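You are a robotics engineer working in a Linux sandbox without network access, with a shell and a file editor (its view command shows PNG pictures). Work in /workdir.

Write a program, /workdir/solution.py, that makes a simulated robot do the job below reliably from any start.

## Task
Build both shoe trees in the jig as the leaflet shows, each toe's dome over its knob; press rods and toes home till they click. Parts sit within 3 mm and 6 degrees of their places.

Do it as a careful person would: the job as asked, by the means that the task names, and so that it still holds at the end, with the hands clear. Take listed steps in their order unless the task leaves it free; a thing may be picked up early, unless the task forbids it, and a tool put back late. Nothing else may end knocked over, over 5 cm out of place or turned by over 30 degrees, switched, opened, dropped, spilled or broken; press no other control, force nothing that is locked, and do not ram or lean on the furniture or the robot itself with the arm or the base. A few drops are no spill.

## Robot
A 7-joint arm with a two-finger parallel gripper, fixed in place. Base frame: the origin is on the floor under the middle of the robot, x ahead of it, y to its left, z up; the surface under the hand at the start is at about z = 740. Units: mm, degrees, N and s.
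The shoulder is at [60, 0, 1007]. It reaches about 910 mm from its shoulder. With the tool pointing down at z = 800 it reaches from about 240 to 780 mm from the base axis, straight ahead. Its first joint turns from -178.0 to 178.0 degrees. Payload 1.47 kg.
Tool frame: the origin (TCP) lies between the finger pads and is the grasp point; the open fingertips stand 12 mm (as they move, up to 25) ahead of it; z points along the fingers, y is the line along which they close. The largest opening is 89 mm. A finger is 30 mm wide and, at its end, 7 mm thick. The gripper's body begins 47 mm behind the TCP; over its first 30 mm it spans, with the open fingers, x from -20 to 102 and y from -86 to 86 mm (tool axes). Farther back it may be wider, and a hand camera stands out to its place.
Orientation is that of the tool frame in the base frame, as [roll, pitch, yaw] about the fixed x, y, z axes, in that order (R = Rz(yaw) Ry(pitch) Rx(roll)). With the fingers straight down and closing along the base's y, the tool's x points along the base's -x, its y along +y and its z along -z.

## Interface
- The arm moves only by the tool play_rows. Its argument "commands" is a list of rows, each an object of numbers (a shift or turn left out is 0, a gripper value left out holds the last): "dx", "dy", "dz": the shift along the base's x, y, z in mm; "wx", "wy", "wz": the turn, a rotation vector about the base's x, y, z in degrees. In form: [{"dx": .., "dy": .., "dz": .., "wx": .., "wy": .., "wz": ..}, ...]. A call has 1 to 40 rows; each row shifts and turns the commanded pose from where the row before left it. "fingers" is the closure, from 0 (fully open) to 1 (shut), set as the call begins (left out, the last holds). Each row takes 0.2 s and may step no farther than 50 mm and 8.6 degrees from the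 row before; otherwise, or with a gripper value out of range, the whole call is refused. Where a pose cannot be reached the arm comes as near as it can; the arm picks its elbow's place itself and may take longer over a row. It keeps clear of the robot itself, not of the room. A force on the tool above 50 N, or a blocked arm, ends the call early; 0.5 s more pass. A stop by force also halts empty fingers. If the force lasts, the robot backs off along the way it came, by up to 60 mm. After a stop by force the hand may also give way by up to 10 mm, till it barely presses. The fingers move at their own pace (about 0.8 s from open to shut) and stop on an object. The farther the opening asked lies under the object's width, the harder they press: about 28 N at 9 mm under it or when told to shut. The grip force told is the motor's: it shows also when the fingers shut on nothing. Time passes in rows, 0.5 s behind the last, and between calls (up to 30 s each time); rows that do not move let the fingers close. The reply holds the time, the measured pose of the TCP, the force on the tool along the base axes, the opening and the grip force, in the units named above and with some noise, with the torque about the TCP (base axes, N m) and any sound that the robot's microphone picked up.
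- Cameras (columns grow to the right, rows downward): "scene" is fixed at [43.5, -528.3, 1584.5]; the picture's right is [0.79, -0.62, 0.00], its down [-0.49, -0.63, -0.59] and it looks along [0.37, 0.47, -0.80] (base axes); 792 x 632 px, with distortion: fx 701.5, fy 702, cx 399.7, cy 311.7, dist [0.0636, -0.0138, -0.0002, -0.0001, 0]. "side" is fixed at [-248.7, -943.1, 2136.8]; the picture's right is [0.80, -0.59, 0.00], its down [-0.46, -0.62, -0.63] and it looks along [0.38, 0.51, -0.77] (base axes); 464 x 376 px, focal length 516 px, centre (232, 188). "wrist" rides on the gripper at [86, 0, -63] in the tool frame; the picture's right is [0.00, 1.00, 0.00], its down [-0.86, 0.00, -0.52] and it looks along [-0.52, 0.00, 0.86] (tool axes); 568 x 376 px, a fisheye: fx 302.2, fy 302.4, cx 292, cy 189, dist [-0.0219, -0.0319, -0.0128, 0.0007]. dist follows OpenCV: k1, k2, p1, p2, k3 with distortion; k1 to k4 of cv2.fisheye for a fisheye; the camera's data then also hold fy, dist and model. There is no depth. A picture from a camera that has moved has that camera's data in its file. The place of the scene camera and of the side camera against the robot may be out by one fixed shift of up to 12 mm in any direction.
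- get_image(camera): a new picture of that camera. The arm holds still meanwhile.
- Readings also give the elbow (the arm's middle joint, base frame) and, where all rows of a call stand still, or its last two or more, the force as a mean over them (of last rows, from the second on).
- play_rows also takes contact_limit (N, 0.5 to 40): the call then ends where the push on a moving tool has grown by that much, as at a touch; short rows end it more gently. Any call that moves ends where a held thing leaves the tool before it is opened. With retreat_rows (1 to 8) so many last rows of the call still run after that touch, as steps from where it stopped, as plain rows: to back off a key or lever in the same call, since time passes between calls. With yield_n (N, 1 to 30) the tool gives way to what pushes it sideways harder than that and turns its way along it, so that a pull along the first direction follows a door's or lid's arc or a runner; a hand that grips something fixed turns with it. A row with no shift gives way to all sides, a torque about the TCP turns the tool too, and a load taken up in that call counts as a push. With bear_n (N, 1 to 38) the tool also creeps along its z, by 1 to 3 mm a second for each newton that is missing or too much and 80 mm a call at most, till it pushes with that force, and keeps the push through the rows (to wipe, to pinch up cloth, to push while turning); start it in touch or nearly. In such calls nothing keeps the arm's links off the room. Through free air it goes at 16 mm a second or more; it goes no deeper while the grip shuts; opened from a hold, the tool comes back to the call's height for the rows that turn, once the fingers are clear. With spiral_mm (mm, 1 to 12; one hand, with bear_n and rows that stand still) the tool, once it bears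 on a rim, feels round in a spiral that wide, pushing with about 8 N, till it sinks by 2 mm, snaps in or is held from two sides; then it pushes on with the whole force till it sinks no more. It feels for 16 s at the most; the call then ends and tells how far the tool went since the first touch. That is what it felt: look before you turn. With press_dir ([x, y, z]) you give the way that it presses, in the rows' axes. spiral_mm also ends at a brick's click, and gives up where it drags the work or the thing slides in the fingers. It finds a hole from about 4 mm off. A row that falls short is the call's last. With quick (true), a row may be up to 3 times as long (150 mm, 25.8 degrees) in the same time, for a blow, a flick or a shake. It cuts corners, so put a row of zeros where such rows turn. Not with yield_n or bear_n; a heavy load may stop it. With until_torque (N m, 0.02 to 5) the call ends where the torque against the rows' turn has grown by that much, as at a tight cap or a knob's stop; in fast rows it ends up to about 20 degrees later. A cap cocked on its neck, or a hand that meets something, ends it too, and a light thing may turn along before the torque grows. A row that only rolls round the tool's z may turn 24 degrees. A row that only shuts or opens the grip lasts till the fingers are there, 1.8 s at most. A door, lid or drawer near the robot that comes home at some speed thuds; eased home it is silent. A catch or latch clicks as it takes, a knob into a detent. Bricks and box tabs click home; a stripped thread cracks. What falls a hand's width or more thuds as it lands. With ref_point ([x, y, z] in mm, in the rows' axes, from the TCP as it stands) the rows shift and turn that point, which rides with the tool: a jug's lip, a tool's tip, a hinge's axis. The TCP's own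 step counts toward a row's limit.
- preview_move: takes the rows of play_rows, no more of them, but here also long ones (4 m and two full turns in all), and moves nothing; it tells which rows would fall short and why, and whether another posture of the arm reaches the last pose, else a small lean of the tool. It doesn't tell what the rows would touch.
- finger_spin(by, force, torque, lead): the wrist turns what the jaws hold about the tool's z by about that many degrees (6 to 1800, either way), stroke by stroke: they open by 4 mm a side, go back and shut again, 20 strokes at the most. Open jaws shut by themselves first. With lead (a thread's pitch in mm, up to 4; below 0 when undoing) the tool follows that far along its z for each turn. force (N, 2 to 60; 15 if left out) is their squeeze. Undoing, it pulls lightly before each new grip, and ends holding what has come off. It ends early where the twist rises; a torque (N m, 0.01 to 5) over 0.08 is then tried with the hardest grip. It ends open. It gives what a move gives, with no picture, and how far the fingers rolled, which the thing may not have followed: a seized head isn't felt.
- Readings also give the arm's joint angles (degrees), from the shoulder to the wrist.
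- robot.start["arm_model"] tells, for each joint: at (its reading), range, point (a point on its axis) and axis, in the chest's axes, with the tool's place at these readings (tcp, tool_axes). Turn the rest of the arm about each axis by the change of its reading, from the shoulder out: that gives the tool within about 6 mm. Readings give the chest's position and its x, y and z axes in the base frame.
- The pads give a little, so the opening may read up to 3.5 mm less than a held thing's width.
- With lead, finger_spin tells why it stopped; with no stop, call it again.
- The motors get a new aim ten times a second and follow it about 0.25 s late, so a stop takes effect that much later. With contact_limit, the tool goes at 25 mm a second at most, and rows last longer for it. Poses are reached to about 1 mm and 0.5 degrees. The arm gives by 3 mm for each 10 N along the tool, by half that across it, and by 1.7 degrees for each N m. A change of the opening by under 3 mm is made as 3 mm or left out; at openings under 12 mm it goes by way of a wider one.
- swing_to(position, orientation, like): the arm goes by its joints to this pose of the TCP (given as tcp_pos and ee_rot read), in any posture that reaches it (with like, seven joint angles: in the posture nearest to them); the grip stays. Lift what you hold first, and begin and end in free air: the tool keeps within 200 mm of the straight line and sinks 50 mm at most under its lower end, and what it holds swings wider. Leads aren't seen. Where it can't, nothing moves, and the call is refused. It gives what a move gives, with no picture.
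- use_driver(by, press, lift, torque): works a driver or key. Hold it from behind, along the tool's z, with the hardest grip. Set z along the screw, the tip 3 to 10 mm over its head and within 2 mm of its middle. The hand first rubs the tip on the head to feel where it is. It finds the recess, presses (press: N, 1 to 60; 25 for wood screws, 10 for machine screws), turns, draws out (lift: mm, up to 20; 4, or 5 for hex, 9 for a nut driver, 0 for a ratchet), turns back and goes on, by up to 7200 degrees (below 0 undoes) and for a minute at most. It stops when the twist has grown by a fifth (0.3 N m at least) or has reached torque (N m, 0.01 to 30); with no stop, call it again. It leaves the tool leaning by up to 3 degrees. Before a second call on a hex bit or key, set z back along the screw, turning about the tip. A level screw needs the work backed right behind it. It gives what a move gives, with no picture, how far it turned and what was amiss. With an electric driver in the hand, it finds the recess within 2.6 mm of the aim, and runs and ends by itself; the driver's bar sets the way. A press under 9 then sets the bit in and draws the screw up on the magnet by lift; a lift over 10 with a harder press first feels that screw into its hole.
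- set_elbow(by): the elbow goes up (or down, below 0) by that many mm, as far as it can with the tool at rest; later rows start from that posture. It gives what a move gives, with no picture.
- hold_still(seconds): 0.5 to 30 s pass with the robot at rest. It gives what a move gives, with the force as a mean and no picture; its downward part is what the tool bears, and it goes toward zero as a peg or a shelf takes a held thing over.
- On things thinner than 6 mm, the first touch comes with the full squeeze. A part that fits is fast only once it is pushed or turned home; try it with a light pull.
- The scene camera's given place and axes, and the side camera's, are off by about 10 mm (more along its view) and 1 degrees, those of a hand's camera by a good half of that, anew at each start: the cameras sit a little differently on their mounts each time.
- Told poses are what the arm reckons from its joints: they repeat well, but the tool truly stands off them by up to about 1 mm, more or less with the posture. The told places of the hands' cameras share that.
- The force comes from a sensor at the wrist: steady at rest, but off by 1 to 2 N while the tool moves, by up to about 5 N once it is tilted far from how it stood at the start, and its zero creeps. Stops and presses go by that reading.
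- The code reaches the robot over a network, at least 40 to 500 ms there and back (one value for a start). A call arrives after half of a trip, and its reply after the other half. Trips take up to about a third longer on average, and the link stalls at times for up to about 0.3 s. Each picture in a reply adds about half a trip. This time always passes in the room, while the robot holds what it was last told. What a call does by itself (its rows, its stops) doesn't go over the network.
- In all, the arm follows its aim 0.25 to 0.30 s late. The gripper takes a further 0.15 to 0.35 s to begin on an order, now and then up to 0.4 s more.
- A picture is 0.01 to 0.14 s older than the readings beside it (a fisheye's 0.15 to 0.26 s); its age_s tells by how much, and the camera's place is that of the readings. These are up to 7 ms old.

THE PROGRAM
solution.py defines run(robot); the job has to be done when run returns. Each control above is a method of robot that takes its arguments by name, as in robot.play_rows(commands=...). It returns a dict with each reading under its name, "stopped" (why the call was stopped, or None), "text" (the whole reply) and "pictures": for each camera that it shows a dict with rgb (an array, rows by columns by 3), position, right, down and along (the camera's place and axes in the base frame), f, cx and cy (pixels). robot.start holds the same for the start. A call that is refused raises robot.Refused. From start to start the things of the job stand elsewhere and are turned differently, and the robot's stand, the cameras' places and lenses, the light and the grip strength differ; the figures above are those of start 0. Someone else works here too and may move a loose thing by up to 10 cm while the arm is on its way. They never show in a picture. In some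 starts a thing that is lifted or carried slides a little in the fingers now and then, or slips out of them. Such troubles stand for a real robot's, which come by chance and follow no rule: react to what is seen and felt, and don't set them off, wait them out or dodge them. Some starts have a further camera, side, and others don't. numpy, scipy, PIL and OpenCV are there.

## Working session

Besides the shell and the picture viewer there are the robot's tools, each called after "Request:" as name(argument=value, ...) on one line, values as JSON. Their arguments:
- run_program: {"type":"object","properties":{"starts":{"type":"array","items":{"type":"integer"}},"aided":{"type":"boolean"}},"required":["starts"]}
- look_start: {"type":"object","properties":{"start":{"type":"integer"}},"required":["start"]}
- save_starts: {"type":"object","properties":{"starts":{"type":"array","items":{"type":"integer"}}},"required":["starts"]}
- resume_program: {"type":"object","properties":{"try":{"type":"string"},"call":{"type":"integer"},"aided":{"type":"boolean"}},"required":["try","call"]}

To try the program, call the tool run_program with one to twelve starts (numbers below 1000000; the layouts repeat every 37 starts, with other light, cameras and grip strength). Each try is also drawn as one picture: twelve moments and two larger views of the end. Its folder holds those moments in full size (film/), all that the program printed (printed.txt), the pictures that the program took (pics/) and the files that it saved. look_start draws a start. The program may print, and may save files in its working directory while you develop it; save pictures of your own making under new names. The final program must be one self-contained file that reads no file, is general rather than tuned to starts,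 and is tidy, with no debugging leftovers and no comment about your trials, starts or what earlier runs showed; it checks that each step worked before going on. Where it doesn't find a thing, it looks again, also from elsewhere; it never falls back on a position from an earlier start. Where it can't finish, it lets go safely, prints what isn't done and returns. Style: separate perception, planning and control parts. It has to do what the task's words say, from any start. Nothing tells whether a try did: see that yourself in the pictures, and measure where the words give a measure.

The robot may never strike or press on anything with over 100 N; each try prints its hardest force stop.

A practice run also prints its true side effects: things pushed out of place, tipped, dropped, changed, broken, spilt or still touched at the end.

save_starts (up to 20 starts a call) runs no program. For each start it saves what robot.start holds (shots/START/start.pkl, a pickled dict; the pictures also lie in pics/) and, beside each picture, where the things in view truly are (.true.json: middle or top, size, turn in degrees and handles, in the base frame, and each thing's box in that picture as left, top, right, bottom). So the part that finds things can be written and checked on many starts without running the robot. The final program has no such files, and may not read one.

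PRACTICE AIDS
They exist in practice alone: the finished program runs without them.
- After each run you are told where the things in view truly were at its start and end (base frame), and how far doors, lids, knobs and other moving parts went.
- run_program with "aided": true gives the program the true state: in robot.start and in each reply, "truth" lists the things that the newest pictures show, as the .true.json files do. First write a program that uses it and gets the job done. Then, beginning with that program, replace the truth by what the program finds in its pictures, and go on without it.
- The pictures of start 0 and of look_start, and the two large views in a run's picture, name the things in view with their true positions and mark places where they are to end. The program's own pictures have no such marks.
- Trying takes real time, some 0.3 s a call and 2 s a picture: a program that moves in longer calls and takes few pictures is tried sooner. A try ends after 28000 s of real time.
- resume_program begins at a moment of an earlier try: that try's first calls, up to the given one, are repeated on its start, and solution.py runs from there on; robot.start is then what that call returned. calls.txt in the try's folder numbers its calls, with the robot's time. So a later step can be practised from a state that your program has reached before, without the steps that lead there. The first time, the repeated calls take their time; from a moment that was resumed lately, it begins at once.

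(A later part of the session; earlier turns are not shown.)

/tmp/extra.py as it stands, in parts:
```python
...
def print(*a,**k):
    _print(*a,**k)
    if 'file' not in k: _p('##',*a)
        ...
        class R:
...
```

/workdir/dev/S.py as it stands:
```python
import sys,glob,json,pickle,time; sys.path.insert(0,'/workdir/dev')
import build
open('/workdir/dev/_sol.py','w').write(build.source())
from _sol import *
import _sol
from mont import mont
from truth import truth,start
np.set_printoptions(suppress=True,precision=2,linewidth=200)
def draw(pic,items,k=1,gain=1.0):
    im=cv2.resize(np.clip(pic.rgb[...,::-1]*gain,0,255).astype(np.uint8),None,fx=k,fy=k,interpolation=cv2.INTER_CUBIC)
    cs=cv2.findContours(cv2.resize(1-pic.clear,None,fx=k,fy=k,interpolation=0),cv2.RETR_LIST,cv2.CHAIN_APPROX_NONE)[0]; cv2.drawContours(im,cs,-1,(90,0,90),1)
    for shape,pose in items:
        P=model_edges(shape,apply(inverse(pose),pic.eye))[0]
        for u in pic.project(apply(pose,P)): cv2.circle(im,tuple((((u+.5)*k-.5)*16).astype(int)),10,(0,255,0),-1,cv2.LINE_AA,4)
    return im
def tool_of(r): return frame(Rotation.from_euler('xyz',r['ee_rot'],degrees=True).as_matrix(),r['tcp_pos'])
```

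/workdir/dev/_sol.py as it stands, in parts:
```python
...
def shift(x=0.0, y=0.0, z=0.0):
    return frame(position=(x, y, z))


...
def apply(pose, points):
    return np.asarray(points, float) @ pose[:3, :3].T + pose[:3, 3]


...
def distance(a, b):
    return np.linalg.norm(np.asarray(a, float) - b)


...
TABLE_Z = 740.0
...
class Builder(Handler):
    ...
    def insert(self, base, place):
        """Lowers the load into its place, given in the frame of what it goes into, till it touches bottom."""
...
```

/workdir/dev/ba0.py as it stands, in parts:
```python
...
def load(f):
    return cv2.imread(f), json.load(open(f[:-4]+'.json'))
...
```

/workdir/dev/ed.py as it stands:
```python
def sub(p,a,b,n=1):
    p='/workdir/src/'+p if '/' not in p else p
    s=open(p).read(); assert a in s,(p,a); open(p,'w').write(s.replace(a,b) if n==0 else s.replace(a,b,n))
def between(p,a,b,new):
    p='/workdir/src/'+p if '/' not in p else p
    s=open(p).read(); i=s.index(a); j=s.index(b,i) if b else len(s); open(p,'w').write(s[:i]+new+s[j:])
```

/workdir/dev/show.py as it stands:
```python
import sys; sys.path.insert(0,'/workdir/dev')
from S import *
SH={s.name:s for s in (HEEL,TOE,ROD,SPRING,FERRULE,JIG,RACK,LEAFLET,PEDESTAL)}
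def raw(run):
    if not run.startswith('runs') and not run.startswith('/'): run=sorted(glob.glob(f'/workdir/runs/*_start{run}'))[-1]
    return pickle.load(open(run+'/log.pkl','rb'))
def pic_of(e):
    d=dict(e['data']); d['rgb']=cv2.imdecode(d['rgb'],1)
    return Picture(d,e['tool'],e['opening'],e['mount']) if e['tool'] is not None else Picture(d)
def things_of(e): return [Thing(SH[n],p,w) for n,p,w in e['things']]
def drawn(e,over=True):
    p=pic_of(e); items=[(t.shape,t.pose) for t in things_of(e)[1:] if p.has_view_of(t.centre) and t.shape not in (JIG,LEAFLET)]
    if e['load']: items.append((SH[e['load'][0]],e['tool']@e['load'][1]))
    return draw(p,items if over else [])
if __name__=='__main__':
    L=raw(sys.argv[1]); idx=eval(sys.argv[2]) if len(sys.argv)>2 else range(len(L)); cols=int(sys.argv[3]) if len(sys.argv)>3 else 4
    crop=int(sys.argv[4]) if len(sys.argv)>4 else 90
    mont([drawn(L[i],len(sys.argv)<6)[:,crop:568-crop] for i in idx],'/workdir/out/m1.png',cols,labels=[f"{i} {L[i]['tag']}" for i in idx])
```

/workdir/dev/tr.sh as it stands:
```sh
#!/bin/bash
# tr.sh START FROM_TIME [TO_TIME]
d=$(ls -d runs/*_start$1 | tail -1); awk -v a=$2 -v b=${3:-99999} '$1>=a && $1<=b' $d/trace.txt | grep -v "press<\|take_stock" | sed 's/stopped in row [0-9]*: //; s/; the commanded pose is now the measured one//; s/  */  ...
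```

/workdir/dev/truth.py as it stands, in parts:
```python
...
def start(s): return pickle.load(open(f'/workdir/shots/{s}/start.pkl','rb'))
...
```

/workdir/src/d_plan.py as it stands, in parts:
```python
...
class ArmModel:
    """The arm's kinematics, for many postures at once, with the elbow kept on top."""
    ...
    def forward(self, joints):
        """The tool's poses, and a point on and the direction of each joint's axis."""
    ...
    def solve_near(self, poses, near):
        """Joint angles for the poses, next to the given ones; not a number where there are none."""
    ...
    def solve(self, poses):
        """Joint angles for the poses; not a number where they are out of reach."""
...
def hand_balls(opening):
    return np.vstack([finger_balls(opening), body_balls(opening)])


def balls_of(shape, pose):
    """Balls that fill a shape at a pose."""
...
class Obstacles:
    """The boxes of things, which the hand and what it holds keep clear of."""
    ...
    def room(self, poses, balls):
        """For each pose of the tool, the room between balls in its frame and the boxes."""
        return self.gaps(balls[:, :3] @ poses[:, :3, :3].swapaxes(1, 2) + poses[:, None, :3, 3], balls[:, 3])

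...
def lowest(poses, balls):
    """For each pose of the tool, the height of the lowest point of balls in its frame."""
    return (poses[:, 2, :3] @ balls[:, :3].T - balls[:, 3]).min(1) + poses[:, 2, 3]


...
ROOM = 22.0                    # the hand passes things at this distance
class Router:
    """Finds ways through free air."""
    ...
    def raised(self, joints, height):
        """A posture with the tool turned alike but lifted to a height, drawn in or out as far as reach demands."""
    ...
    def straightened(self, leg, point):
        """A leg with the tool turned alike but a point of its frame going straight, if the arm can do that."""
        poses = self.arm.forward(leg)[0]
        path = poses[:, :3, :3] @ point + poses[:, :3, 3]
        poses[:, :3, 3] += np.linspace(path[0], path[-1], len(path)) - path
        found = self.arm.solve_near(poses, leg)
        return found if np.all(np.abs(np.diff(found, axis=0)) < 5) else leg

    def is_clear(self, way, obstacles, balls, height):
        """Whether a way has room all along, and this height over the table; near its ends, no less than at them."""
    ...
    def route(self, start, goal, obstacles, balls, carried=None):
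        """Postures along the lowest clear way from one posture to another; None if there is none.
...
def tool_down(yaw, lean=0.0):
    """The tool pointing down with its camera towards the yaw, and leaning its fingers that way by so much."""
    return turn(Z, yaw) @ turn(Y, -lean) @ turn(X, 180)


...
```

Request:
run_program(starts=[74,75,76,77,78,79,80,81,82,83], aided=true)

```text
start 74: the program ran to its end; ended at 1136 s after 597 calls; force stops 0; side effects: none; picture: runs/028_start74/film.png
truly, at the start (base frame, mm): heel block middle [326.0, -65.0, 775.0], turned -164.0 degrees; coil spring middle [399.0, -242.0, 790.0], turned 91.0 degrees; spring ferrule middle [324.0, -139.0, 746.0], turned -2.0 degrees; coil spring middle [399.0, -282.0, 790.0], turned 91.0 degrees; spring ferrule middle [329.0, -376.0, 746.0], turned -7.0 degrees; heel block middle [409.0, 327.0, 775.0], turned -110.0 degrees; coil spring middle [400.0, -322.0, 790.0], turned 91.0 degrees; spring ferrule middle [371.0, -450.0, 746.0], turned -52.0 degrees; coil spring middle [401.0, -362.0, 790.0], turned 91.0 degrees; spring ferrule middle [616.0, -246.0, 746.0], turned -108.0 degrees; brass rod middle [447.0, -241.0, 799.0], turned 91.0 degrees; brass rod middle [447.0, -281.0, 799.0], turned 91.0 degrees; toe block middle [429.0, 182.0, 755.0], turned -146.0 degrees; brass rod middle [448.0, -321.0, 799.0], turned 91.0 degrees; brass rod middle [449.0, -361.0, 799.0], turned 91.0 degrees; toe block middle [608.0, 294.0, 755.0], turned 131.0 degrees
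truly, at the end (base frame, mm): heel block middle [441.0, 25.0, 791.0], turned -89.0 degrees; coil spring middle [398.0, -242.0, 790.0], turned 91.0 degrees; spring ferrule middle [324.0, -139.0, 746.0], turned -2.0 degrees; coil spring middle [399.0, -282.0, 790.0], turned 91.0 degrees; spring ferrule middle [329.0, -376.0, 746.0], turned -7.0 degrees; heel block middle [441.0, -125.0, 791.0], turned -89.0 degrees; coil spring middle [400.0, -322.0, 790.0], turned 91.0 degrees; spring ferrule middle [371.0, -450.0, 746.0], turned -52.0 degrees; coil spring middle [400.0, -362.0, 790.0], turned 91.0 degrees; spring ferrule middle [616.0, -246.0, 746.0], turned -108.0 degrees; brass rod middle [409.0, -213.0, 743.0], turned -88.0 degrees; brass rod middle [451.0, -139.0, 855.0], turned 91.0 degrees; toe block middle [429.0, 182.0, 755.0], turned -146.0 degrees; brass rod middle [450.0, -111.0, 855.0], turned 136.0 degrees; brass rod middle [451.0, 11.0, 855.0], turned 135.0 degrees; toe block middle [608.0, 294.0, 755.0], turned 131.0 degrees
Trouble with a rod: it slipped in the fingers.
Trouble with a rod: the hand cannot get at it.
Trouble with a rod: the hand cannot get at it.
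Trouble with a rod: the hand cannot get at it.
Trouble with a rod: the hand cannot get at it.
Trouble with a rod: the hand cannot get at it.
Trouble with a rod: the hand cannot get at it.
Trouble with a rod: the hand cannot get at it.
Trouble with a rod: the hand cannot get at it.
Trouble with a rod: the hand cannot get at it.
Trouble with a rod: the hand cannot get at it.
Trouble with a rod: the hand cannot get at it.
Trouble with a rod: the hand cannot get at it.
Stopped, as a rod could not be built in. Not done: the rods, springs, ferrules, toes.

start 75: the program ran to its end; ended at 913 s after 454 calls; force stops 0; side effects: none; picture: runs/028_start75/film.png
truly, at the start (base frame, mm): heel block middle [541.0, 117.0, 775.0], turned 173.0 degrees; coil spring middle [633.0, -269.0, 790.0], turned 88.0 degrees; spring ferrule middle [555.0, -146.0, 746.0], turned 156.0 degrees; coil spring middle [632.0, -309.0, 790.0], turned 88.0 degrees; spring ferrule middle [643.0, -211.0, 746.0], turned -139.0 degrees; heel block middle [576.0, 284.0, 775.0], turned -168.0 degrees; coil spring middle [631.0, -349.0, 790.0], turned 88.0 degrees; spring ferrule middle [552.0, -321.0, 746.0], turned -115.0 degrees; coil spring middle [630.0, -389.0, 790.0], turned 88.0 degrees; spring ferrule middle [579.0, -392.0, 746.0], turned 67.0 degrees; brass rod middle [681.0, -270.0, 799.0], turned 88.0 degrees; brass rod middle [680.0, -310.0, 799.0], turned 88.0 degrees; toe block middle [773.0, 370.0, 755.0], turned -157.0 degrees; brass rod middle [679.0, -350.0, 799.0], turned 88.0 degrees; brass rod middle [677.0, -390.0, 799.0], turned 88.0 degrees; toe block middle [764.0, 109.0, 755.0], turned -6.0 degrees
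truly, at the end (base frame, mm): heel block middle [641.0, 26.0, 791.0], turned -90.0 degrees; coil spring middle [650.0, -111.0, 848.0], turned -60.0 degrees; coil spring middle [651.0, -140.0, 848.0], turned 133.0 degrees; heel block middle [641.0, -125.0, 791.0], turned -90.0 degrees; coil spring middle [651.0, 12.0, 848.0], turned 149.0 degrees; spring ferrule middle [651.0, -140.0, 877.0], turned 139.0 degrees; coil spring middle [651.0, 39.0, 848.0], turned 112.0 degrees; spring ferrule middle [651.0, 12.0, 877.0], turned -169.0 degrees; brass rod middle [651.0, -139.0, 855.0], turned -105.0 degrees; brass rod middle [651.0, -111.0, 855.0], turned -89.0 degrees; toe block middle [648.0, 26.0, 946.0], turned -90.0 degrees; brass rod middle [651.0, 12.0, 855.0], turned 166.0 degrees; brass rod middle [651.0, 40.0, 855.0], turned 45.0 degrees; toe block middle [648.0, -125.0, 946.0], turned -91.0 degrees; shoe tree jig middle [650.0, -50.0, 765.0], turned -90.0 degrees
Both shoe trees are built.

start 76: the program ran to its end; ended at 809 s after 422 calls; force stops 0; side effects: st ferrule3 on the floor; picture: runs/028_start76/film.png
truly, at the start (base frame, mm): heel block middle [130.0, 403.0, 775.0], turned 52.0 degrees; coil spring middle [609.0, 330.0, 790.0], turned 99.0 degrees; spring ferrule middle [216.0, 390.0, 746.0], turned -168.0 degrees; coil spring middle [616.0, 291.0, 790.0], turned 99.0 degrees; spring ferrule middle [508.0, 195.0, 746.0], turned -22.0 degrees; heel block middle [130.0, 539.0, 775.0], turned 150.0 degrees; coil spring middle [622.0, 251.0, 790.0], turned 99.0 degrees; spring ferrule middle [289.0, 359.0, 746.0], turned 166.0 degrees; coil spring middle [629.0, 212.0, 790.0], turned 99.0 degrees; spring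 ferrule middle [421.0, 151.0, 746.0], turned 66.0 degrees; brass rod middle [657.0, 338.0, 799.0], turned 99.0 degrees; brass rod middle [663.0, 298.0, 799.0], turned 99.0 degrees; toe block middle [324.0, 602.0, 755.0], turned -87.0 degrees; brass rod middle [670.0, 259.0, 799.0], turned 99.0 degrees; brass rod middle [676.0, 219.0, 799.0], turned 99.0 degrees; toe block middle [95.0, 685.0, 755.0], turned 9.0 degrees
truly, at the end (base frame, mm): heel block middle [400.0, 365.0, 791.0], turned -45.0 degrees; coil spring middle [397.0, 382.0, 848.0], turned 138.0 degrees; spring ferrule middle [311.0, 468.0, 877.0], turned -93.0 degrees; coil spring middle [311.0, 468.0, 848.0], turned -76.0 degrees; spring ferrule middle [397.0, 382.0, 877.0], turned 23.0 degrees; heel block middle [294.0, 471.0, 791.0], turned -46.0 degrees; coil spring middle [291.0, 488.0, 848.0], turned 136.0 degrees; spring ferrule middle [416.0, 363.0, 877.0], turned 150.0 degrees; coil spring middle [417.0, 363.0, 848.0], turned -176.0 degrees; spring ferrule middle [1333.0, -1017.0, 7.0], turned -103.0 degrees; brass rod middle [291.0, 488.0, 855.0], turned -121.0 degrees; brass rod middle [417.0, 362.0, 855.0], turned -20.0 degrees; toe block middle [324.0, 602.0, 755.0], turned -87.0 degrees; brass rod middle [310.0, 468.0, 855.0], turned 14.0 degrees; brass rod middle [397.0, 382.0, 855.0], turned 152.0 degrees; toe block middle [95.0, 685.0, 755.0], turned 9.0 degrees
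Trouble with a ferrule: it was not between the fingers.
Trouble with a ferrule: it slipped in the fingers.
Stopped, as no more ferrules are to be found. Not done: the ferrules, toes.

start 77: the program ran to its end; ended at 1019 s after 433 calls; force stops 0; side effects: none; picture: runs/028_start77/film.png
truly, at the start (base frame, mm): heel block middle [129.0, 588.0, 775.0], turned -106.0 degrees; coil spring middle [560.0, 214.0, 790.0], turned 122.0 degrees; spring ferrule middle [282.0, 348.0, 746.0], turned 128.0 degrees; coil spring middle [582.0, 180.0, 790.0], turned 122.0 degrees; spring ferrule middle [451.0, 198.0, 746.0], turned -9.0 degrees; heel block middle [51.0, 510.0, 775.0], turned -1.0 degrees; coil spring middle [603.0, 146.0, 790.0], turned 122.0 degrees; spring ferrule middle [405.0, 142.0, 746.0], turned -68.0 degrees; coil spring middle [624.0, 112.0, 790.0], turned 122.0 degrees; spring ferrule middle [741.0, 376.0, 746.0], turned 157.0 degrees; brass rod middle [601.0, 239.0, 799.0], turned 122.0 degrees; brass rod middle [622.0, 205.0, 799.0], turned 122.0 degrees; toe block middle [329.0, 244.0, 755.0], turned -170.0 degrees; brass rod middle [644.0, 172.0, 799.0], turned 122.0 degrees; brass rod middle [665.0, 138.0, 799.0], turned 122.0 degrees; toe block middle [229.0, 425.0, 755.0], turned -43.0 degrees
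truly, at the end (base frame, mm): heel block middle [365.0, 399.0, 791.0], turned -44.0 degrees; coil spring middle [468.0, 309.0, 848.0], turned 148.0 degrees; coil spring middle [382.0, 396.0, 848.0], turned -166.0 degrees; heel block middle [471.0, 294.0, 791.0], turned -45.0 degrees; coil spring middle [361.0, 416.0, 848.0], turned 16.0 degrees; coil spring middle [488.0, 290.0, 848.0], turned 134.0 degrees; brass rod middle [468.0, 310.0, 855.0], turned -14.0 degrees; brass rod middle [488.0, 290.0, 855.0], turned 0.0 degrees; toe block middle [476.0, 298.0, 946.0], turned -46.0 degrees; brass rod middle [381.0, 396.0, 855.0], turned -59.0 degrees; brass rod middle [361.0, 416.0, 855.0], turned 1.0 degrees; toe block middle [370.0, 404.0, 946.0], turned -44.0 degrees; shoe tree jig middle [424.0, 354.0, 765.0], turned -45.0 degrees
Both shoe trees are built.

start 78: the program ran to its end; ended at 901 s after 447 calls; force stops 0; side effects: none; picture: runs/028_start78/film.png
truly, at the start (base frame, mm): heel block middle [208.0, 518.0, 775.0], turned -43.0 degrees; coil spring middle [538.0, 172.0, 790.0], turned 131.0 degrees; spring ferrule middle [680.0, 185.0, 746.0], turned -17.0 degrees; coil spring middle [564.0, 142.0, 790.0], turned 131.0 degrees; spring ferrule middle [237.0, 287.0, 746.0], turned 175.0 degrees; heel block middle [288.0, 679.0, 775.0], turned -101.0 degrees; coil spring middle [590.0, 112.0, 790.0], turned 131.0 degrees; spring ferrule middle [302.0, 269.0, 746.0], turned -54.0 degrees; coil spring middle [617.0, 82.0, 790.0], turned 131.0 degrees; spring ferrule middle [289.0, 318.0, 746.0], turned -62.0 degrees; brass rod middle [574.0, 204.0, 799.0], turned 131.0 degrees; brass rod middle [600.0, 174.0,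 799.0], turned 131.0 degrees; toe block middle [132.0, 405.0, 755.0], turned 11.0 degrees; brass rod middle [626.0, 144.0, 799.0], turned 131.0 degrees; brass rod middle [653.0, 114.0, 799.0], turned 131.0 degrees; toe block middle [86.0, 593.0, 755.0], turned -5.0 degrees
truly, at the end (base frame, mm): heel block middle [435.0, 330.0, 791.0], turned -45.0 degrees; coil spring middle [452.0, 327.0, 848.0], turned -47.0 degrees; coil spring middle [347.0, 432.0, 848.0], turned 15.0 degrees; heel block middle [330.0, 436.0, 791.0], turned -45.0 degrees; coil spring middle [431.0, 347.0, 848.0], turned -2.0 degrees; coil spring middle [327.0, 452.0, 848.0], turned -178.0 degrees; brass rod middle [327.0, 452.0, 855.0], turned -179.0 degrees; brass rod middle [346.0, 432.0, 855.0], turned 28.0 degrees; toe block middle [335.0, 440.0, 946.0], turned -45.0 degrees; brass rod middle [452.0, 327.0, 855.0], turned 15.0 degrees; brass rod middle [432.0, 347.0, 855.0], turned 15.0 degrees; toe block middle [440.0, 335.0, 946.0], turned -44.0 degrees; shoe tree jig middle [389.0, 389.0, 765.0], turned -45.0 degrees; leaflet middle [574.0, 553.0, 873.0], turned -63.0 degrees
Both shoe trees are built.

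start 79: the program ran to its end; ended at 942 s after 471 calls; force stops 0; side effects: none; picture: runs/028_start79/film.png
truly, at the start (base frame, mm): heel block middle [226.0, 458.0, 775.0], turned -12.0 degrees; coil spring middle [509.0, 111.0, 790.0], turned 166.0 degrees; spring ferrule middle [751.0, 210.0, 746.0], turned 113.0 degrees; coil spring middle [548.0, 101.0, 790.0], turned 166.0 degrees; spring ferrule middle [467.0, 363.0, 746.0], turned 40.0 degrees; heel block middle [49.0, 495.0, 775.0], turned 171.0 degrees; coil spring middle [587.0, 91.0, 790.0], turned 166.0 degrees; spring ferrule middle [777.0, 182.0, 746.0], turned -48.0 degrees; coil spring middle [625.0, 81.0, 790.0], turned 166.0 degrees; spring ferrule middle [664.0, -26.0, 746.0], turned -170.0 degrees; brass rod middle [521.0, 157.0, 799.0], turned 166.0 degrees; brass rod middle [560.0, 147.0, 799.0], turned 166.0 degrees; toe block middle [244.0, 284.0, 755.0], turned 178.0 degrees; brass rod middle [598.0, 138.0, 799.0], turned 166.0 degrees; brass rod middle [637.0, 128.0, 799.0], turned 166.0 degrees; toe block middle [189.0, 588.0, 755.0], turned 139.0 degrees
truly, at the end (base frame, mm): heel block middle [435.0, 258.0, 791.0], turned -45.0 degrees; coil spring middle [433.0, 275.0, 848.0], turned -1.0 degrees; spring ferrule middle [327.0, 381.0, 877.0], turned -112.0 degrees; coil spring middle [346.0, 360.0, 848.0], turned 13.0 degrees; spring ferrule middle [432.0, 274.0, 877.0], turned -36.0 degrees; heel block middle [329.0, 364.0, 791.0], turned -45.0 degrees; coil spring middle [326.0, 381.0, 848.0], turned 46.0 degrees; spring ferrule middle [346.0, 360.0, 877.0], turned -70.0 degrees; coil spring middle [452.0, 255.0, 848.0], turned -2.0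 degrees; spring ferrule middle [452.0, 255.0, 877.0], turned -155.0 degrees; brass rod middle [432.0, 275.0, 855.0], turned 30.0 degrees; brass rod middle [452.0, 255.0, 855.0], turned -61.0 degrees; toe block middle [440.0, 263.0, 946.0], turned -45.0 degrees; brass rod middle [346.0, 361.0, 855.0], turned -136.0 degrees; brass rod middle [326.0, 380.0, 855.0], turned -135.0 degrees; toe block middle [334.0, 369.0, 946.0], turned -44.0 degrees
Trouble with a toe: it slipped in the fingers.
Both shoe trees are built.

start 80: the program ran to its end; ended at 825 s after 410 calls; force stops 0; side effects: none; picture: runs/028_start80/film.png
truly, at the start (base frame, mm): heel block middle [482.0, 245.0, 775.0], turned -166.0 degrees; coil spring middle [474.0, -293.0, 790.0], turned 99.0 degrees; spring ferrule middle [452.0, -580.0, 746.0], turned 92.0 degrees; coil spring middle [480.0, -333.0, 790.0], turned 99.0 degrees; spring ferrule middle [391.0, -408.0, 746.0], turned 142.0 degrees; heel block middle [309.0, 290.0, 775.0], turned -145.0 degrees; coil spring middle [487.0, -372.0, 790.0], turned 99.0 degrees; spring ferrule middle [409.0, -365.0, 746.0], turned 16.0 degrees; coil spring middle [493.0, -412.0, 790.0], turned 99.0 degrees; spring ferrule middle [278.0, -418.0, 746.0], turned 167.0 degrees; brass rod middle [521.0, -285.0, 799.0], turned 99.0 degrees; brass rod middle [528.0, -325.0, 799.0], turned 99.0 degrees; toe block middle [664.0, 209.0, 755.0], turned -135.0 degrees; brass rod middle [534.0, -364.0, 799.0], turned 99.0 degrees; brass rod middle [541.0, -404.0, 799.0], turned 99.0 degrees; toe block middle [427.0, 135.0, 755.0], turned -108.0 degrees
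truly, at the end (base frame, mm): heel block middle [441.0, -25.0, 791.0], turned -91.0 degrees; coil spring middle [451.0, -11.0, 848.0], turned -180.0 degrees; spring ferrule middle [451.0, -11.0, 877.0], turned 65.0 degrees; coil spring middle [449.0, -40.0, 848.0], turned -51.0 degrees; spring ferrule middle [450.0, -189.0, 877.0], turned 38.0 degrees; heel block middle [441.0, -175.0, 791.0], turned -88.0 degrees; coil spring middle [451.0, -188.0, 848.0], turned 152.0 degrees; spring ferrule middle [450.0, -160.0, 877.0], turned -87.0 degrees; coil spring middle [450.0, -160.0, 848.0], turned -30.0 degrees; spring ferrule middle [450.0, -39.0, 877.0], turned -143.0 degrees; brass rod middle [450.0, -11.0, 855.0], turned -31.0 degrees; brass rod middle [450.0, -160.0, 855.0], turned 138.0 degrees; toe block middle [448.0, -175.0, 946.0], turned -89.0 degrees; brass rod middle [450.0, -39.0, 855.0], turned -105.0 degrees; brass rod middle [450.0, -188.0, 855.0], turned 90.0 degrees; toe block middle [447.0, -25.0, 946.0], turned -88.0 degrees
Both shoe trees are built.

start 81: the program ran to its end; ended at 818 s after 372 calls; force stops 0; side effects: none; picture: runs/028_start81/film.png
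truly, at the start (base frame, mm): heel block middle [558.0, 206.0, 775.0], turned 61.0 degrees; coil spring middle [434.0, -221.0, 790.0], turned 92.0 degrees; spring ferrule middle [302.0, 66.0, 746.0], turned -128.0 degrees; coil spring middle [436.0, -261.0, 790.0], turned 92.0 degrees; spring ferrule middle [378.0, -428.0, 746.0], turned 8.0 degrees; heel block middle [405.0, 343.0, 775.0], turned 9.0 degrees; coil spring middle [437.0, -301.0, 790.0], turned 92.0 degrees; spring ferrule middle [276.0, -290.0, 746.0], turned 92.0 degrees; coil spring middle [439.0, -341.0, 790.0], turned 92.0 degrees; spring ferrule middle [340.0, -70.0, 746.0], turned -172.0 degrees; brass rod middle [482.0, -219.0, 799.0], turned 92.0 degrees; brass rod middle [484.0, -259.0, 799.0], turned 92.0 degrees; toe block middle [362.0, 243.0, 755.0], turned 92.0 degrees; brass rod middle [485.0, -299.0, 799.0], turned 92.0 degrees; brass rod middle [487.0, -339.0, 799.0], turned 92.0 degrees; toe block middle [416.0, 475.0, 755.0], turned 35.0 degrees
truly, at the end (base frame, mm): heel block middle [441.0, 76.0, 791.0], turned -92.0 degrees; coil spring middle [451.0, 89.0, 848.0], turned -179.0 degrees; spring ferrule middle [451.0, 89.0, 877.0], turned -69.0 degrees; coil spring middle [450.0, 62.0, 848.0], turned -37.0 degrees; spring ferrule middle [451.0, -61.0, 877.0], turned -113.0 degrees; heel block middle [441.0, -75.0, 791.0], turned -91.0 degrees; coil spring middle [451.0, -89.0, 848.0], turned -93.0 degrees; spring ferrule middle [450.0, -89.0, 877.0], turned -177.0 degrees; coil spring middle [451.0, -61.0, 848.0], turned -179.0 degrees; spring ferrule middle [449.0, 61.0, 877.0], turned 19.0 degrees; brass rod middle [451.0, 89.0, 855.0], turned -46.0 degrees; brass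 rod middle [450.0, -89.0, 855.0], turned -121.0 degrees; toe block middle [448.0, 75.0, 946.0], turned -92.0 degrees; brass rod middle [451.0, -61.0, 855.0], turned -44.0 degrees; brass rod middle [450.0, 61.0, 855.0], turned -2.0 degrees; toe block middle [448.0, -75.0, 946.0], turned -91.0 degrees
Both shoe trees are built.

start 82: the program ran to its end; ended at 905 s after 446 calls; force stops 0; side effects: none; picture: runs/028_start82/film.png
truly, at the start (base frame, mm): heel block middle [504.0, 256.0, 775.0], turned 1.0 degrees; coil spring middle [497.0, -219.0, 790.0], turned 83.0 degrees; spring ferrule middle [314.0, -143.0, 746.0], turned -43.0 degrees; coil spring middle [492.0, -258.0, 790.0], turned 83.0 degrees; spring ferrule middle [359.0, -135.0, 746.0], turned -18.0 degrees; heel block middle [336.0, -17.0, 775.0], turned 98.0 degrees; coil spring middle [487.0, -298.0, 790.0], turned 83.0 degrees; spring ferrule middle [512.0, -410.0, 746.0], turned 147.0 degrees; coil spring middle [482.0, -338.0, 790.0], turned 83.0 degrees; spring ferrule middle [350.0, -72.0, 746.0], turned -6.0 degrees; brass rod middle [545.0, -224.0, 799.0], turned 83.0 degrees; brass rod middle [540.0, -264.0, 799.0], turned 83.0 degrees; toe block middle [305.0, 321.0, 755.0], turned -171.0 degrees; brass rod middle [535.0, -304.0, 799.0], turned 83.0 degrees; brass rod middle [530.0, -344.0, 799.0], turned 83.0 degrees; toe block middle [537.0, 414.0, 755.0], turned 98.0 degrees
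truly, at the end (base frame, mm): heel block middle [441.0, -74.0, 791.0], turned -91.0 degrees; coil spring middle [451.0, -60.0, 848.0], turned -45.0 degrees; coil spring middle [450.0, 62.0, 848.0], turned -62.0 degrees; heel block middle [441.0, 76.0, 791.0], turned -90.0 degrees; coil spring middle [451.0, 90.0, 848.0], turned 151.0 degrees; spring ferrule middle [450.0, -88.0, 877.0], turned 171.0 degrees; coil spring middle [451.0, -88.0, 848.0], turned -94.0 degrees; brass rod middle [451.0, -60.0, 855.0], turned -45.0 degrees; brass rod middle [450.0, -88.0, 855.0], turned -107.0 degrees; toe block middle [448.0, -74.0, 946.0], turned -91.0 degrees; brass rod middle [450.0, 62.0, 855.0], turned 120.0 degrees; brass rod middle [450.0, 90.0, 855.0], turned -45.0 degrees; toe block middle [448.0, 76.0, 946.0], turned -89.0 degrees; shoe tree jig middle [450.0, 0.0, 765.0], turned -90.0 degrees
Trouble with a ferrule: it was not between the fingers.
Both shoe trees are built.

start 83: the program ran to its end; ended at 937 s after 505 calls; force stops 0; side effects: none; picture: runs/028_start83/film.png
truly, at the start (base frame, mm): heel block middle [67.0, 440.0, 775.0], turned -155.0 degrees; coil spring middle [521.0, 133.0, 790.0], turned 156.0 degrees; spring ferrule middle [556.0, 354.0, 746.0], turned -56.0 degrees; coil spring middle [557.0, 117.0, 790.0], turned 156.0 degrees; spring ferrule middle [399.0, 163.0, 746.0], turned 115.0 degrees; heel block middle [289.0, 217.0, 775.0], turned 13.0 degrees; coil spring middle [594.0, 101.0, 790.0], turned 156.0 degrees; spring ferrule middle [740.0, 150.0, 746.0], turned -104.0 degrees; coil spring middle [630.0, 85.0, 790.0], turned 156.0 degrees; spring ferrule middle [733.0, 50.0, 746.0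], turned -27.0 degrees; brass rod middle [540.0, 177.0, 799.0], turned 156.0 degrees; brass rod middle [577.0, 161.0, 799.0], turned 156.0 degrees; toe block middle [248.0, 481.0, 755.0], turned -47.0 degrees; brass rod middle [613.0, 145.0, 799.0], turned 156.0 degrees; brass rod middle [650.0, 129.0, 799.0], turned 156.0 degrees; toe block middle [433.0, 479.0, 803.0], turned 134.0 degrees
truly, at the end (base frame, mm): heel block middle [330.0, 365.0, 791.0], turned -45.0 degrees; coil spring middle [327.0, 382.0, 848.0], turned -166.0 degrees; spring ferrule middle [326.0, 382.0, 877.0], turned 41.0 degrees; coil spring middle [347.0, 362.0, 848.0], turned -52.0 degrees; spring ferrule middle [347.0, 362.0, 877.0], turned 130.0 degrees; heel block middle [435.0, 259.0, 791.0], turned -45.0 degrees; coil spring middle [431.0, 276.0, 848.0], turned -32.0 degrees; spring ferrule middle [432.0, 276.0, 877.0], turned -179.0 degrees; coil spring middle [452.0, 257.0, 848.0], turned -21.0 degrees; spring ferrule middle [451.0, 257.0, 877.0], turned 20.0 degrees; brass rod middle [452.0, 256.0, 855.0], turned 150.0 degrees; brass rod middle [326.0, 382.0, 855.0], turned -149.0 degrees; toe block middle [334.0, 370.0, 946.0], turned -44.0 degrees; brass rod middle [432.0, 276.0, 855.0], turned 1.0 degrees; brass rod middle [346.0, 362.0, 855.0], turned -30.0 degrees; toe block middle [440.0, 264.0, 946.0], turned -45.0 degrees
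Trouble with a ferrule: it slipped in the fingers.
Trouble with a ferrule: it was not between the fingers.
Both shoe trees are built.
```

```bash
cd /workdir; python3 dev/audit.py 74 75 76 77 78 79 80 81 82 83
```

```text
74 insert looks 5 put_downs 0
   #23 t=155 rod true [ 409. -213.  743.] tilt 90 vs racked d=96 stands<recover<build_i
   150 ## Trouble with a rod: it slipped in the fingers.
   337 drag rod [ 409.3 -212.8  742.5]
   352 ## Trouble with a rod: the hand cannot get at it.
   434 drag rod [ 408.8 -212.5  744.5]
   445 ## Trouble with a rod: the hand cannot get at it.
   502 drag rod [ 409.5 -212.7  742.3]
   513 ## Trouble with a rod: the hand cannot get at it.
   570 drag rod [ 409.4 -212.8  743.4]
   581 ## Trouble with a rod: the hand cannot get at it.
   638 drag rod [ 409.5 -212.8  742.9]
   649 ## Trouble with a rod: the hand cannot get at it.
   705 drag rod [ 409.2 -212.6  744.1]
   717 ## Trouble with a rod: the hand cannot get at it.
   774 drag rod [ 409.2 -212.8  743.4]
   784 ## Trouble with a rod: the hand cannot get at it.
   843 drag rod [ 409.6 -212.5  743.7]
   853 ## Trouble with a rod: the hand cannot get at it.
   912 drag rod [ 409.3 -212.9  743.1]
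   922 ## Trouble with a rod: the hand cannot get at it.
   980 drag rod [ 409.1 -212.7  743.5]
   990 ## Trouble with a rod: the hand cannot get at it.
   1048 drag rod [ 409.3 -212.9  742.8]
   1058 ## Trouble with a rod: the hand cannot get at it.
   1115 drag rod [ 409.  -212.6  744.3]
   1127 ## Trouble with a rod: the hand cannot get at it.
   1127 ## Stopped, as a rod could not be built in. Not done: the rods, springs, ferrules, toes.
75 insert looks 16 put_downs 4
   #15 t=91 heel true [ 640. -126.  791.] tilt 0 vs built in d=7 stands<build_in
76 insert looks 13 put_downs 0
   #15 t=88 heel true [400. 365. 791.] tilt 0 vs built in d=7 stands<build_in
   #20 t=128 heel true [294. 471. 791.] tilt 0 vs built in d=7 stands<build_in
   #72 t=564 ferrule true [499.  89. 746.] tilt 0 vs built in d=314 take<fetch<build_in
   #86 t=662 ferrule true [ 1333. -1017.     7.] tilt 90 vs built in d=1870 views<views_of<find_mi
   568 ## Trouble with a ferrule: it was not between the fingers.
   652 ## Trouble with a ferrule: it slipped in the fingers.
   802 ## Stopped, as no more ferrules are to be found. Not done: the ferrules, toes.
77 insert looks 16 put_downs 3
   #35 t=324 heel true [365. 399. 791.] tilt 0 vs built in d=8 stands<build_in
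78 insert looks 16 put_downs 4
   #16 t=90 heel true [436. 329. 791.] tilt 0 vs built in d=7 approach<fetch<build_i
   #60 t=493 heel true [330. 435. 791.] tilt 0 vs built in d=7 stands<build_in
79 insert looks 16 put_downs 3
   #15 t=87 heel true [436. 258. 791.] tilt 0 vs built in d=8 stands<build_in
   #20 t=126 heel true [329. 364. 791.] tilt 0 vs built in d=8 stands<build_in
   #101 t=852 toe true [319. 542. 803.] tilt 0 vs built in d=336 views<views_of<find_mi
   840 ## Trouble with a toe: it slipped in the fingers.
80 insert looks 18 put_downs 2
   #14 t=86 heel true [ 441. -175.  791.] tilt 0 vs built in d=8 stands<build_in
   #20 t=128 heel true [441. -25. 791.] tilt 0 vs built in d=7 approach<fetch<build_i
81 insert looks 16 put_downs 0
   #15 t=101 heel true [441. -75. 791.] tilt 0 vs built in d=7 approach<fetch<build_i
   #20 t=144 heel true [441.  75. 791.] tilt 0 vs built in d=8 approach<fetch<build_i
   #59 t=530 heel true [441.  76. 791.] tilt 0 vs built in d=8 stands<build_in
82 insert looks 16 put_downs 2
   #14 t=85 heel true [440. -75. 791.] tilt 0 vs built in d=8 stands<build_in
   #19 t=125 heel true [441.  76. 791.] tilt 0 vs built in d=7 stands<build_in
   #39 t=308 heel true [441.  75. 791.] tilt 0 vs built in d=8 stands<build_in
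   #66 t=543 ferrule true [ 308. -179.  746.] tilt 0 vs loose d=37 take<fetch<build_in
   547 ## Trouble with a ferrule: it was not between the fingers.
83 insert looks 16 put_downs 3
   #15 t=83 heel true [435. 259. 791.] tilt 0 vs built in d=7 stands<build_in
   #69 t=521 ferrule true [560. 321. 747.] tilt 90 vs built in d=182 views<views_of<find_mi
   #76 t=560 ferrule true [365. 208. 746.] tilt 0 vs built in d=163 stands<recover<build_i
   #94 t=670 heel true [329. 365. 791.] tilt 0 vs built in d=8 stands<build_in
   510 ## Trouble with a ferrule: it slipped in the fingers.
   558 ## Trouble with a ferrule: it was not between the fingers.
```

```bash
cd /workdir && for s in 74:150 76:652 83:510 79:840 73:344 71:695; do n=${s%:*}; t=${s#*:}; echo "== $n"; W=150 dev/tr.sh $n $((t-9)) $((t+3)) | grep -v "explain\|confirm\|!travel\|##"; done; python3 dev/show.py 74 "[22,23,27,28,29,30]" 3 60
```

```text
== 74
142 set_opening<grip [ 445.7 -242.1 851.4] F [ 0.2 0.1 -0.1] w 6.8 
144 truth-est(tool) [-1.4 0.1 0.3] tilt 0 0.1
144 #22 inspect<take rod [-0.1 0.1 -0.1 0.2 0. 0. -0.5] 0.91 72
144 #22 inspect<take rod [-0.1 0.1 -0.1 0.2 0. 0. -0.5] 0.91 72
150 travel<insert [ 450.5 -156.5 947.6] F [ 0. 0.1 -0.3] w 0.0 the held thing left the tool thud 
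== 76
647 set_opening<grip [499.6 89.1 766.6] F [ 0.1 -0.2 0. ] w 14.8 
649 truth-est(tool) [0.1 0.1 0. ] tilt 0 0.0
649 #85 inspect<take ferrule [-0.1 0.5 -0.1 0. 0. -0. -0.1] 1.0 16
649 #85 inspect<take ferrule [-0.1 0.5 -0.1 0. 0. -0. -0.1] 1.0 16
652 travel<insert [451.5 180.4 954.2] F [-0.3 -0.2 -0.6] w 0.0 the held thing left the tool thud 
654 is_empty<recover [451.5 180.3 954.2] F [ 0.1 -0.5 -0.7] w 0.0 thud 
== 83
507 set_opening<grip [555. 354.2 766.9] F [ 0.2 -0.5 -0.2] w 15.2 
508 truth-est(tool) [-1. 0.8 0.2] tilt 0 0.0
508 #68 inspect<take ferrule [ 0.1 0.1 0.1 0. 0. -0. -0. ] 1.0 18
508 #68 inspect<take ferrule [ 0.1 0.1 0.1 0. 0. -0. -0. ] 1.0 18
510 travel<insert [552.9 351.6 917.3] F [ 0.2 -0.4 -0.3] w 0.0 the held thing left the tool 
== 79
834 set_opening<grip [274.5 603.1 821.8] F [-0.2 -0.9 3.5] w 71.7 
836 truth-est(tool) [0.1 0.6 0.1] tilt 0 0.0
836 #100 inspect<take toe [ 0.5 0.8 0.5 -0.1 -0.5 0.1 0.2] 0.99 293
836 #100 inspect<take toe [ 0.5 0.8 0.5 -0.1 -0.5 0.1 0.2] 0.99 293
840 travel<insert [ 314.9 530.3 1013.2] F [ 0. 0.1 -0.4] w 0.0 the held thing left the tool thud 
== 73
336 set_opening<grip [721.9 138.6 851.6] F [-0.4 -0.2 0.4] w 6.8 
338 #38 inspect<take rod [-0.1 0.7 -0.1 -0.1 -0. -0. -0.6] 0.93 83
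338 #38 inspect<take rod [-0.1 0.7 -0.1 -0.1 -0. -0. -0.6] 0.94 83
344 travel<insert [326.3 381.9 945.4] F [0. 0.2 0.1] w 0.0 the held thing left the tool 
== 71
690 set_opening<grip [677.7 210.2 822.3] F [0.5 0.5 0.9] w 71.6 
692 #93 inspect<take toe [-0.4 0.3 0.3 -0.1 -0.4 -0. 0.2] 1.0 286
692 #93 inspect<take toe [-0.4 0.3 0.3 -0.1 -0.4 -0. 0.2] 1.0 286
695 travel<insert [ 676.1 128.2 1007.4] F [0.2 0.5 0.2] w 21.2 the held thing left the tool thud 
```

View /workdir/out/m1.png

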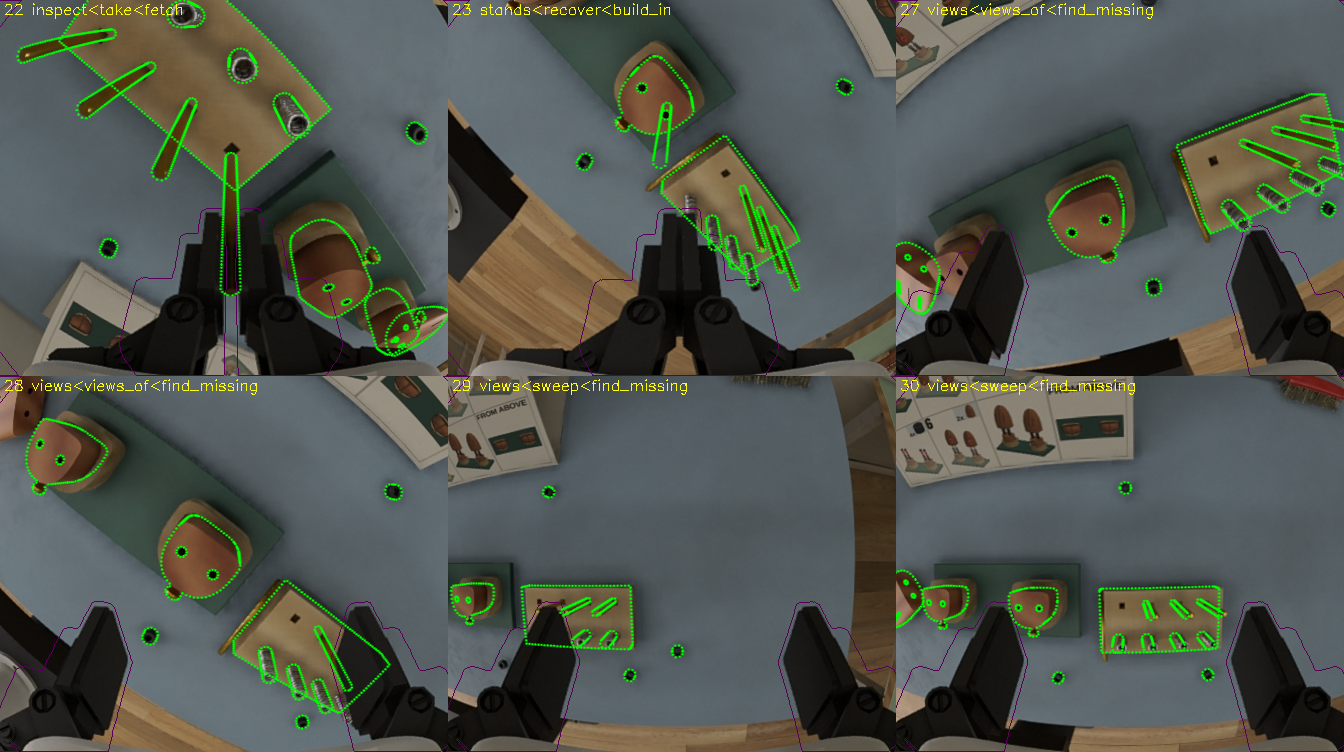

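```bash
cd /workdir && cp -r src /tmp/src_bak2 && python3 - <<'E'
import sys; sys.path.insert(0,'dev')
from ed import *
between('d_plan.py',"    def straightened(self, leg, point):","    def is_clear(",'''    def skimming(self, start, goal, obstacles, balls, point, height):
        """Postures that take a point of the tool's frame straight across the table, as low as the things on it allow."""
        shares = np.linspace(0, 1, 81)[:, None]
        postures = start + shares * (goal - start)
        poses = self.arm.forward(postures)[0]
        path = poses[:, :3, :3] @ point + poses[:, :3, 3]
        poses[:, :3, 3] += (path[0] + shares * (path[-1] - path[0])) * (1, 1, 0) - path
        levels = TABLE_Z + height + 1 - lowest(poses, balls)
        for _ in range(60):
            levels += 6 * (obstacles.room(poses + np.multiply.outer(levels, shift(z=1) - np.eye(4)), balls) < ROOM + 5)
        levels[[0, -1]] = np.maximum(levels[[0, -1]], path[[0, -1], 2])
        levels = np.minimum(np.maximum.accumulate(levels), np.maximum.accumulate(levels[::-1])[::-1])
        levels = (levels - 2 * max(distance(path[0, :2], path[-1, :2]), 100) * np.abs(shares - shares.T)).max(1)
        order = np.r_[[0] * 20, range(len(poses)), [-1] * 20]
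        poses = poses[order]
        poses[:, 2, 3] += np.pad(levels, 20, 'linear_ramp', end_values=path[[0, -1], 2])
        return self.arm.solve_near(poses, postures[order])

''')
between('d_plan.py',"        heights = (750, 820,","def tool_down(",'''        if carried is not None:
            way = self.skimming(start, goal, obstacles, balls, carried, over_table)
            if np.all(np.abs(np.diff(way, axis=0)) < 8) and self.is_clear(way, obstacles, balls, over_table):
                return way
        heights = (750, 820, 850, 880, 915, 955, 1000, 1050, 1110, 1190, 1280)
        leaving, arriving = ({height: self.raised(end, height) for height in heights} for end in (start, goal))
        overhead = np.array([(start[0] + goal[0]) / 2, -5, 0, 95, 0, 85, (start[6] + goal[6]) / 2])
        pairs = sorted(itertools.product(heights, heights), key=lambda pair: sum(pair) + 0.3 * max(pair))
        tried = set()
        for detour, (first, last) in itertools.product(([], [overhead]), pairs):
            stations = np.array([start, leaving[first], *detour, arriving[last], goal])
            if stations.tobytes() not in tried:
                tried.add(stations.tobytes())
                way = np.vstack([np.linspace(a, b, 2 + int(np.abs(a - b).max() / 1.5)) for a, b in zip(stations, stations[1:])])
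                if self.is_clear(way, obstacles, balls, over_table):
                    return way
        return None


''')
E
cat > dev/t_carry.py <<'E'
import sys; sys.path.insert(0,'/workdir/dev')
from show import *
import collections
st=pickle.load(open('/workdir/shots/72/start.pkl','rb')); arm=ArmModel(st); R=Router(arm)
S=collections.defaultdict(list)
for run in sys.argv[1:]:
    L=raw(run)
    for e,f in zip(L,L[1:]):
        if not(e['tag'].startswith('inspect<take') and f['tag'].startswith('inspect<') and f['load']): continue
        shape=SH[e['load'][0]]; ob=Obstacles(things_of(f)); balls=np.vstack([hand_balls(f['opening']),balls_of(shape,e['load'][1])]); c=apply(e['load'][1],shape.centre)
        j0,j1=arm.solve(np.array([e['tool'],f['tool']])); t0=time.time()
        if np.isnan(j0[0]+j1[0]): continue
        sk=R.skimming(j0,j1,ob,balls,c,55); why='nan' if np.isnan(sk).any() else 'jump' if np.abs(np.diff(sk,axis=0)).max()>=8 else 'ok' if R.is_clear(sk,ob,balls,55) else 'blocked'
        dt=time.time()-t0; way=R.route(j0,j1,ob,balls,c)
        if way is None: print(run,'no way'); continue
        P=arm.forward(way)[0]; h=lowest(P,balls_of(shape,e['load'][1]))-740; ds=np.linalg.norm(np.diff(P[:,:3,3],axis=0),axis=1)
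        S[shape.name,f['tag'][8:14],why].append(((h[1:]*ds).sum()/ds.sum(),h.max(),ds.sum(),dt))
for k in sorted(S): print(k,len(S[k]),'mean h, max h, len, cpu',np.mean(S[k],0).round(1))
E
python3 dev/t_carry.py 67 68 69 70 71 72 75 77 78 79 80 81
```

```text
('ferrule', 'insert', 'ok') 48 mean h, max h, len, cpu [121.4 200.  382.1   0.5]
('heel', 'insert', 'ok') 24 mean h, max h, len, cpu [ 69.3  81.3 341.3   0.8]
('rod', 'insert', 'ok') 48 mean h, max h, len, cpu [126.2 182.5 445.7   0.5]
('spring', 'insert', 'ok') 48 mean h, max h, len, cpu [145.9 200.  370.    0.5]
('toe', 'insert', 'nan') 3 mean h, max h, len, cpu [120.9 245.2 676.    1.4]
('toe', 'insert', 'ok') 22 mean h, max h, len, cpu [128.5 200.  462.5   1.5]
('toe', 'put_do', 'nan') 4 mean h, max h, len, cpu [108.2 196.7 501.8   0.9]
('toe', 'put_do', 'ok') 31 mean h, max h, len, cpu [ 48.5  69.1 211.9   1.1]
```

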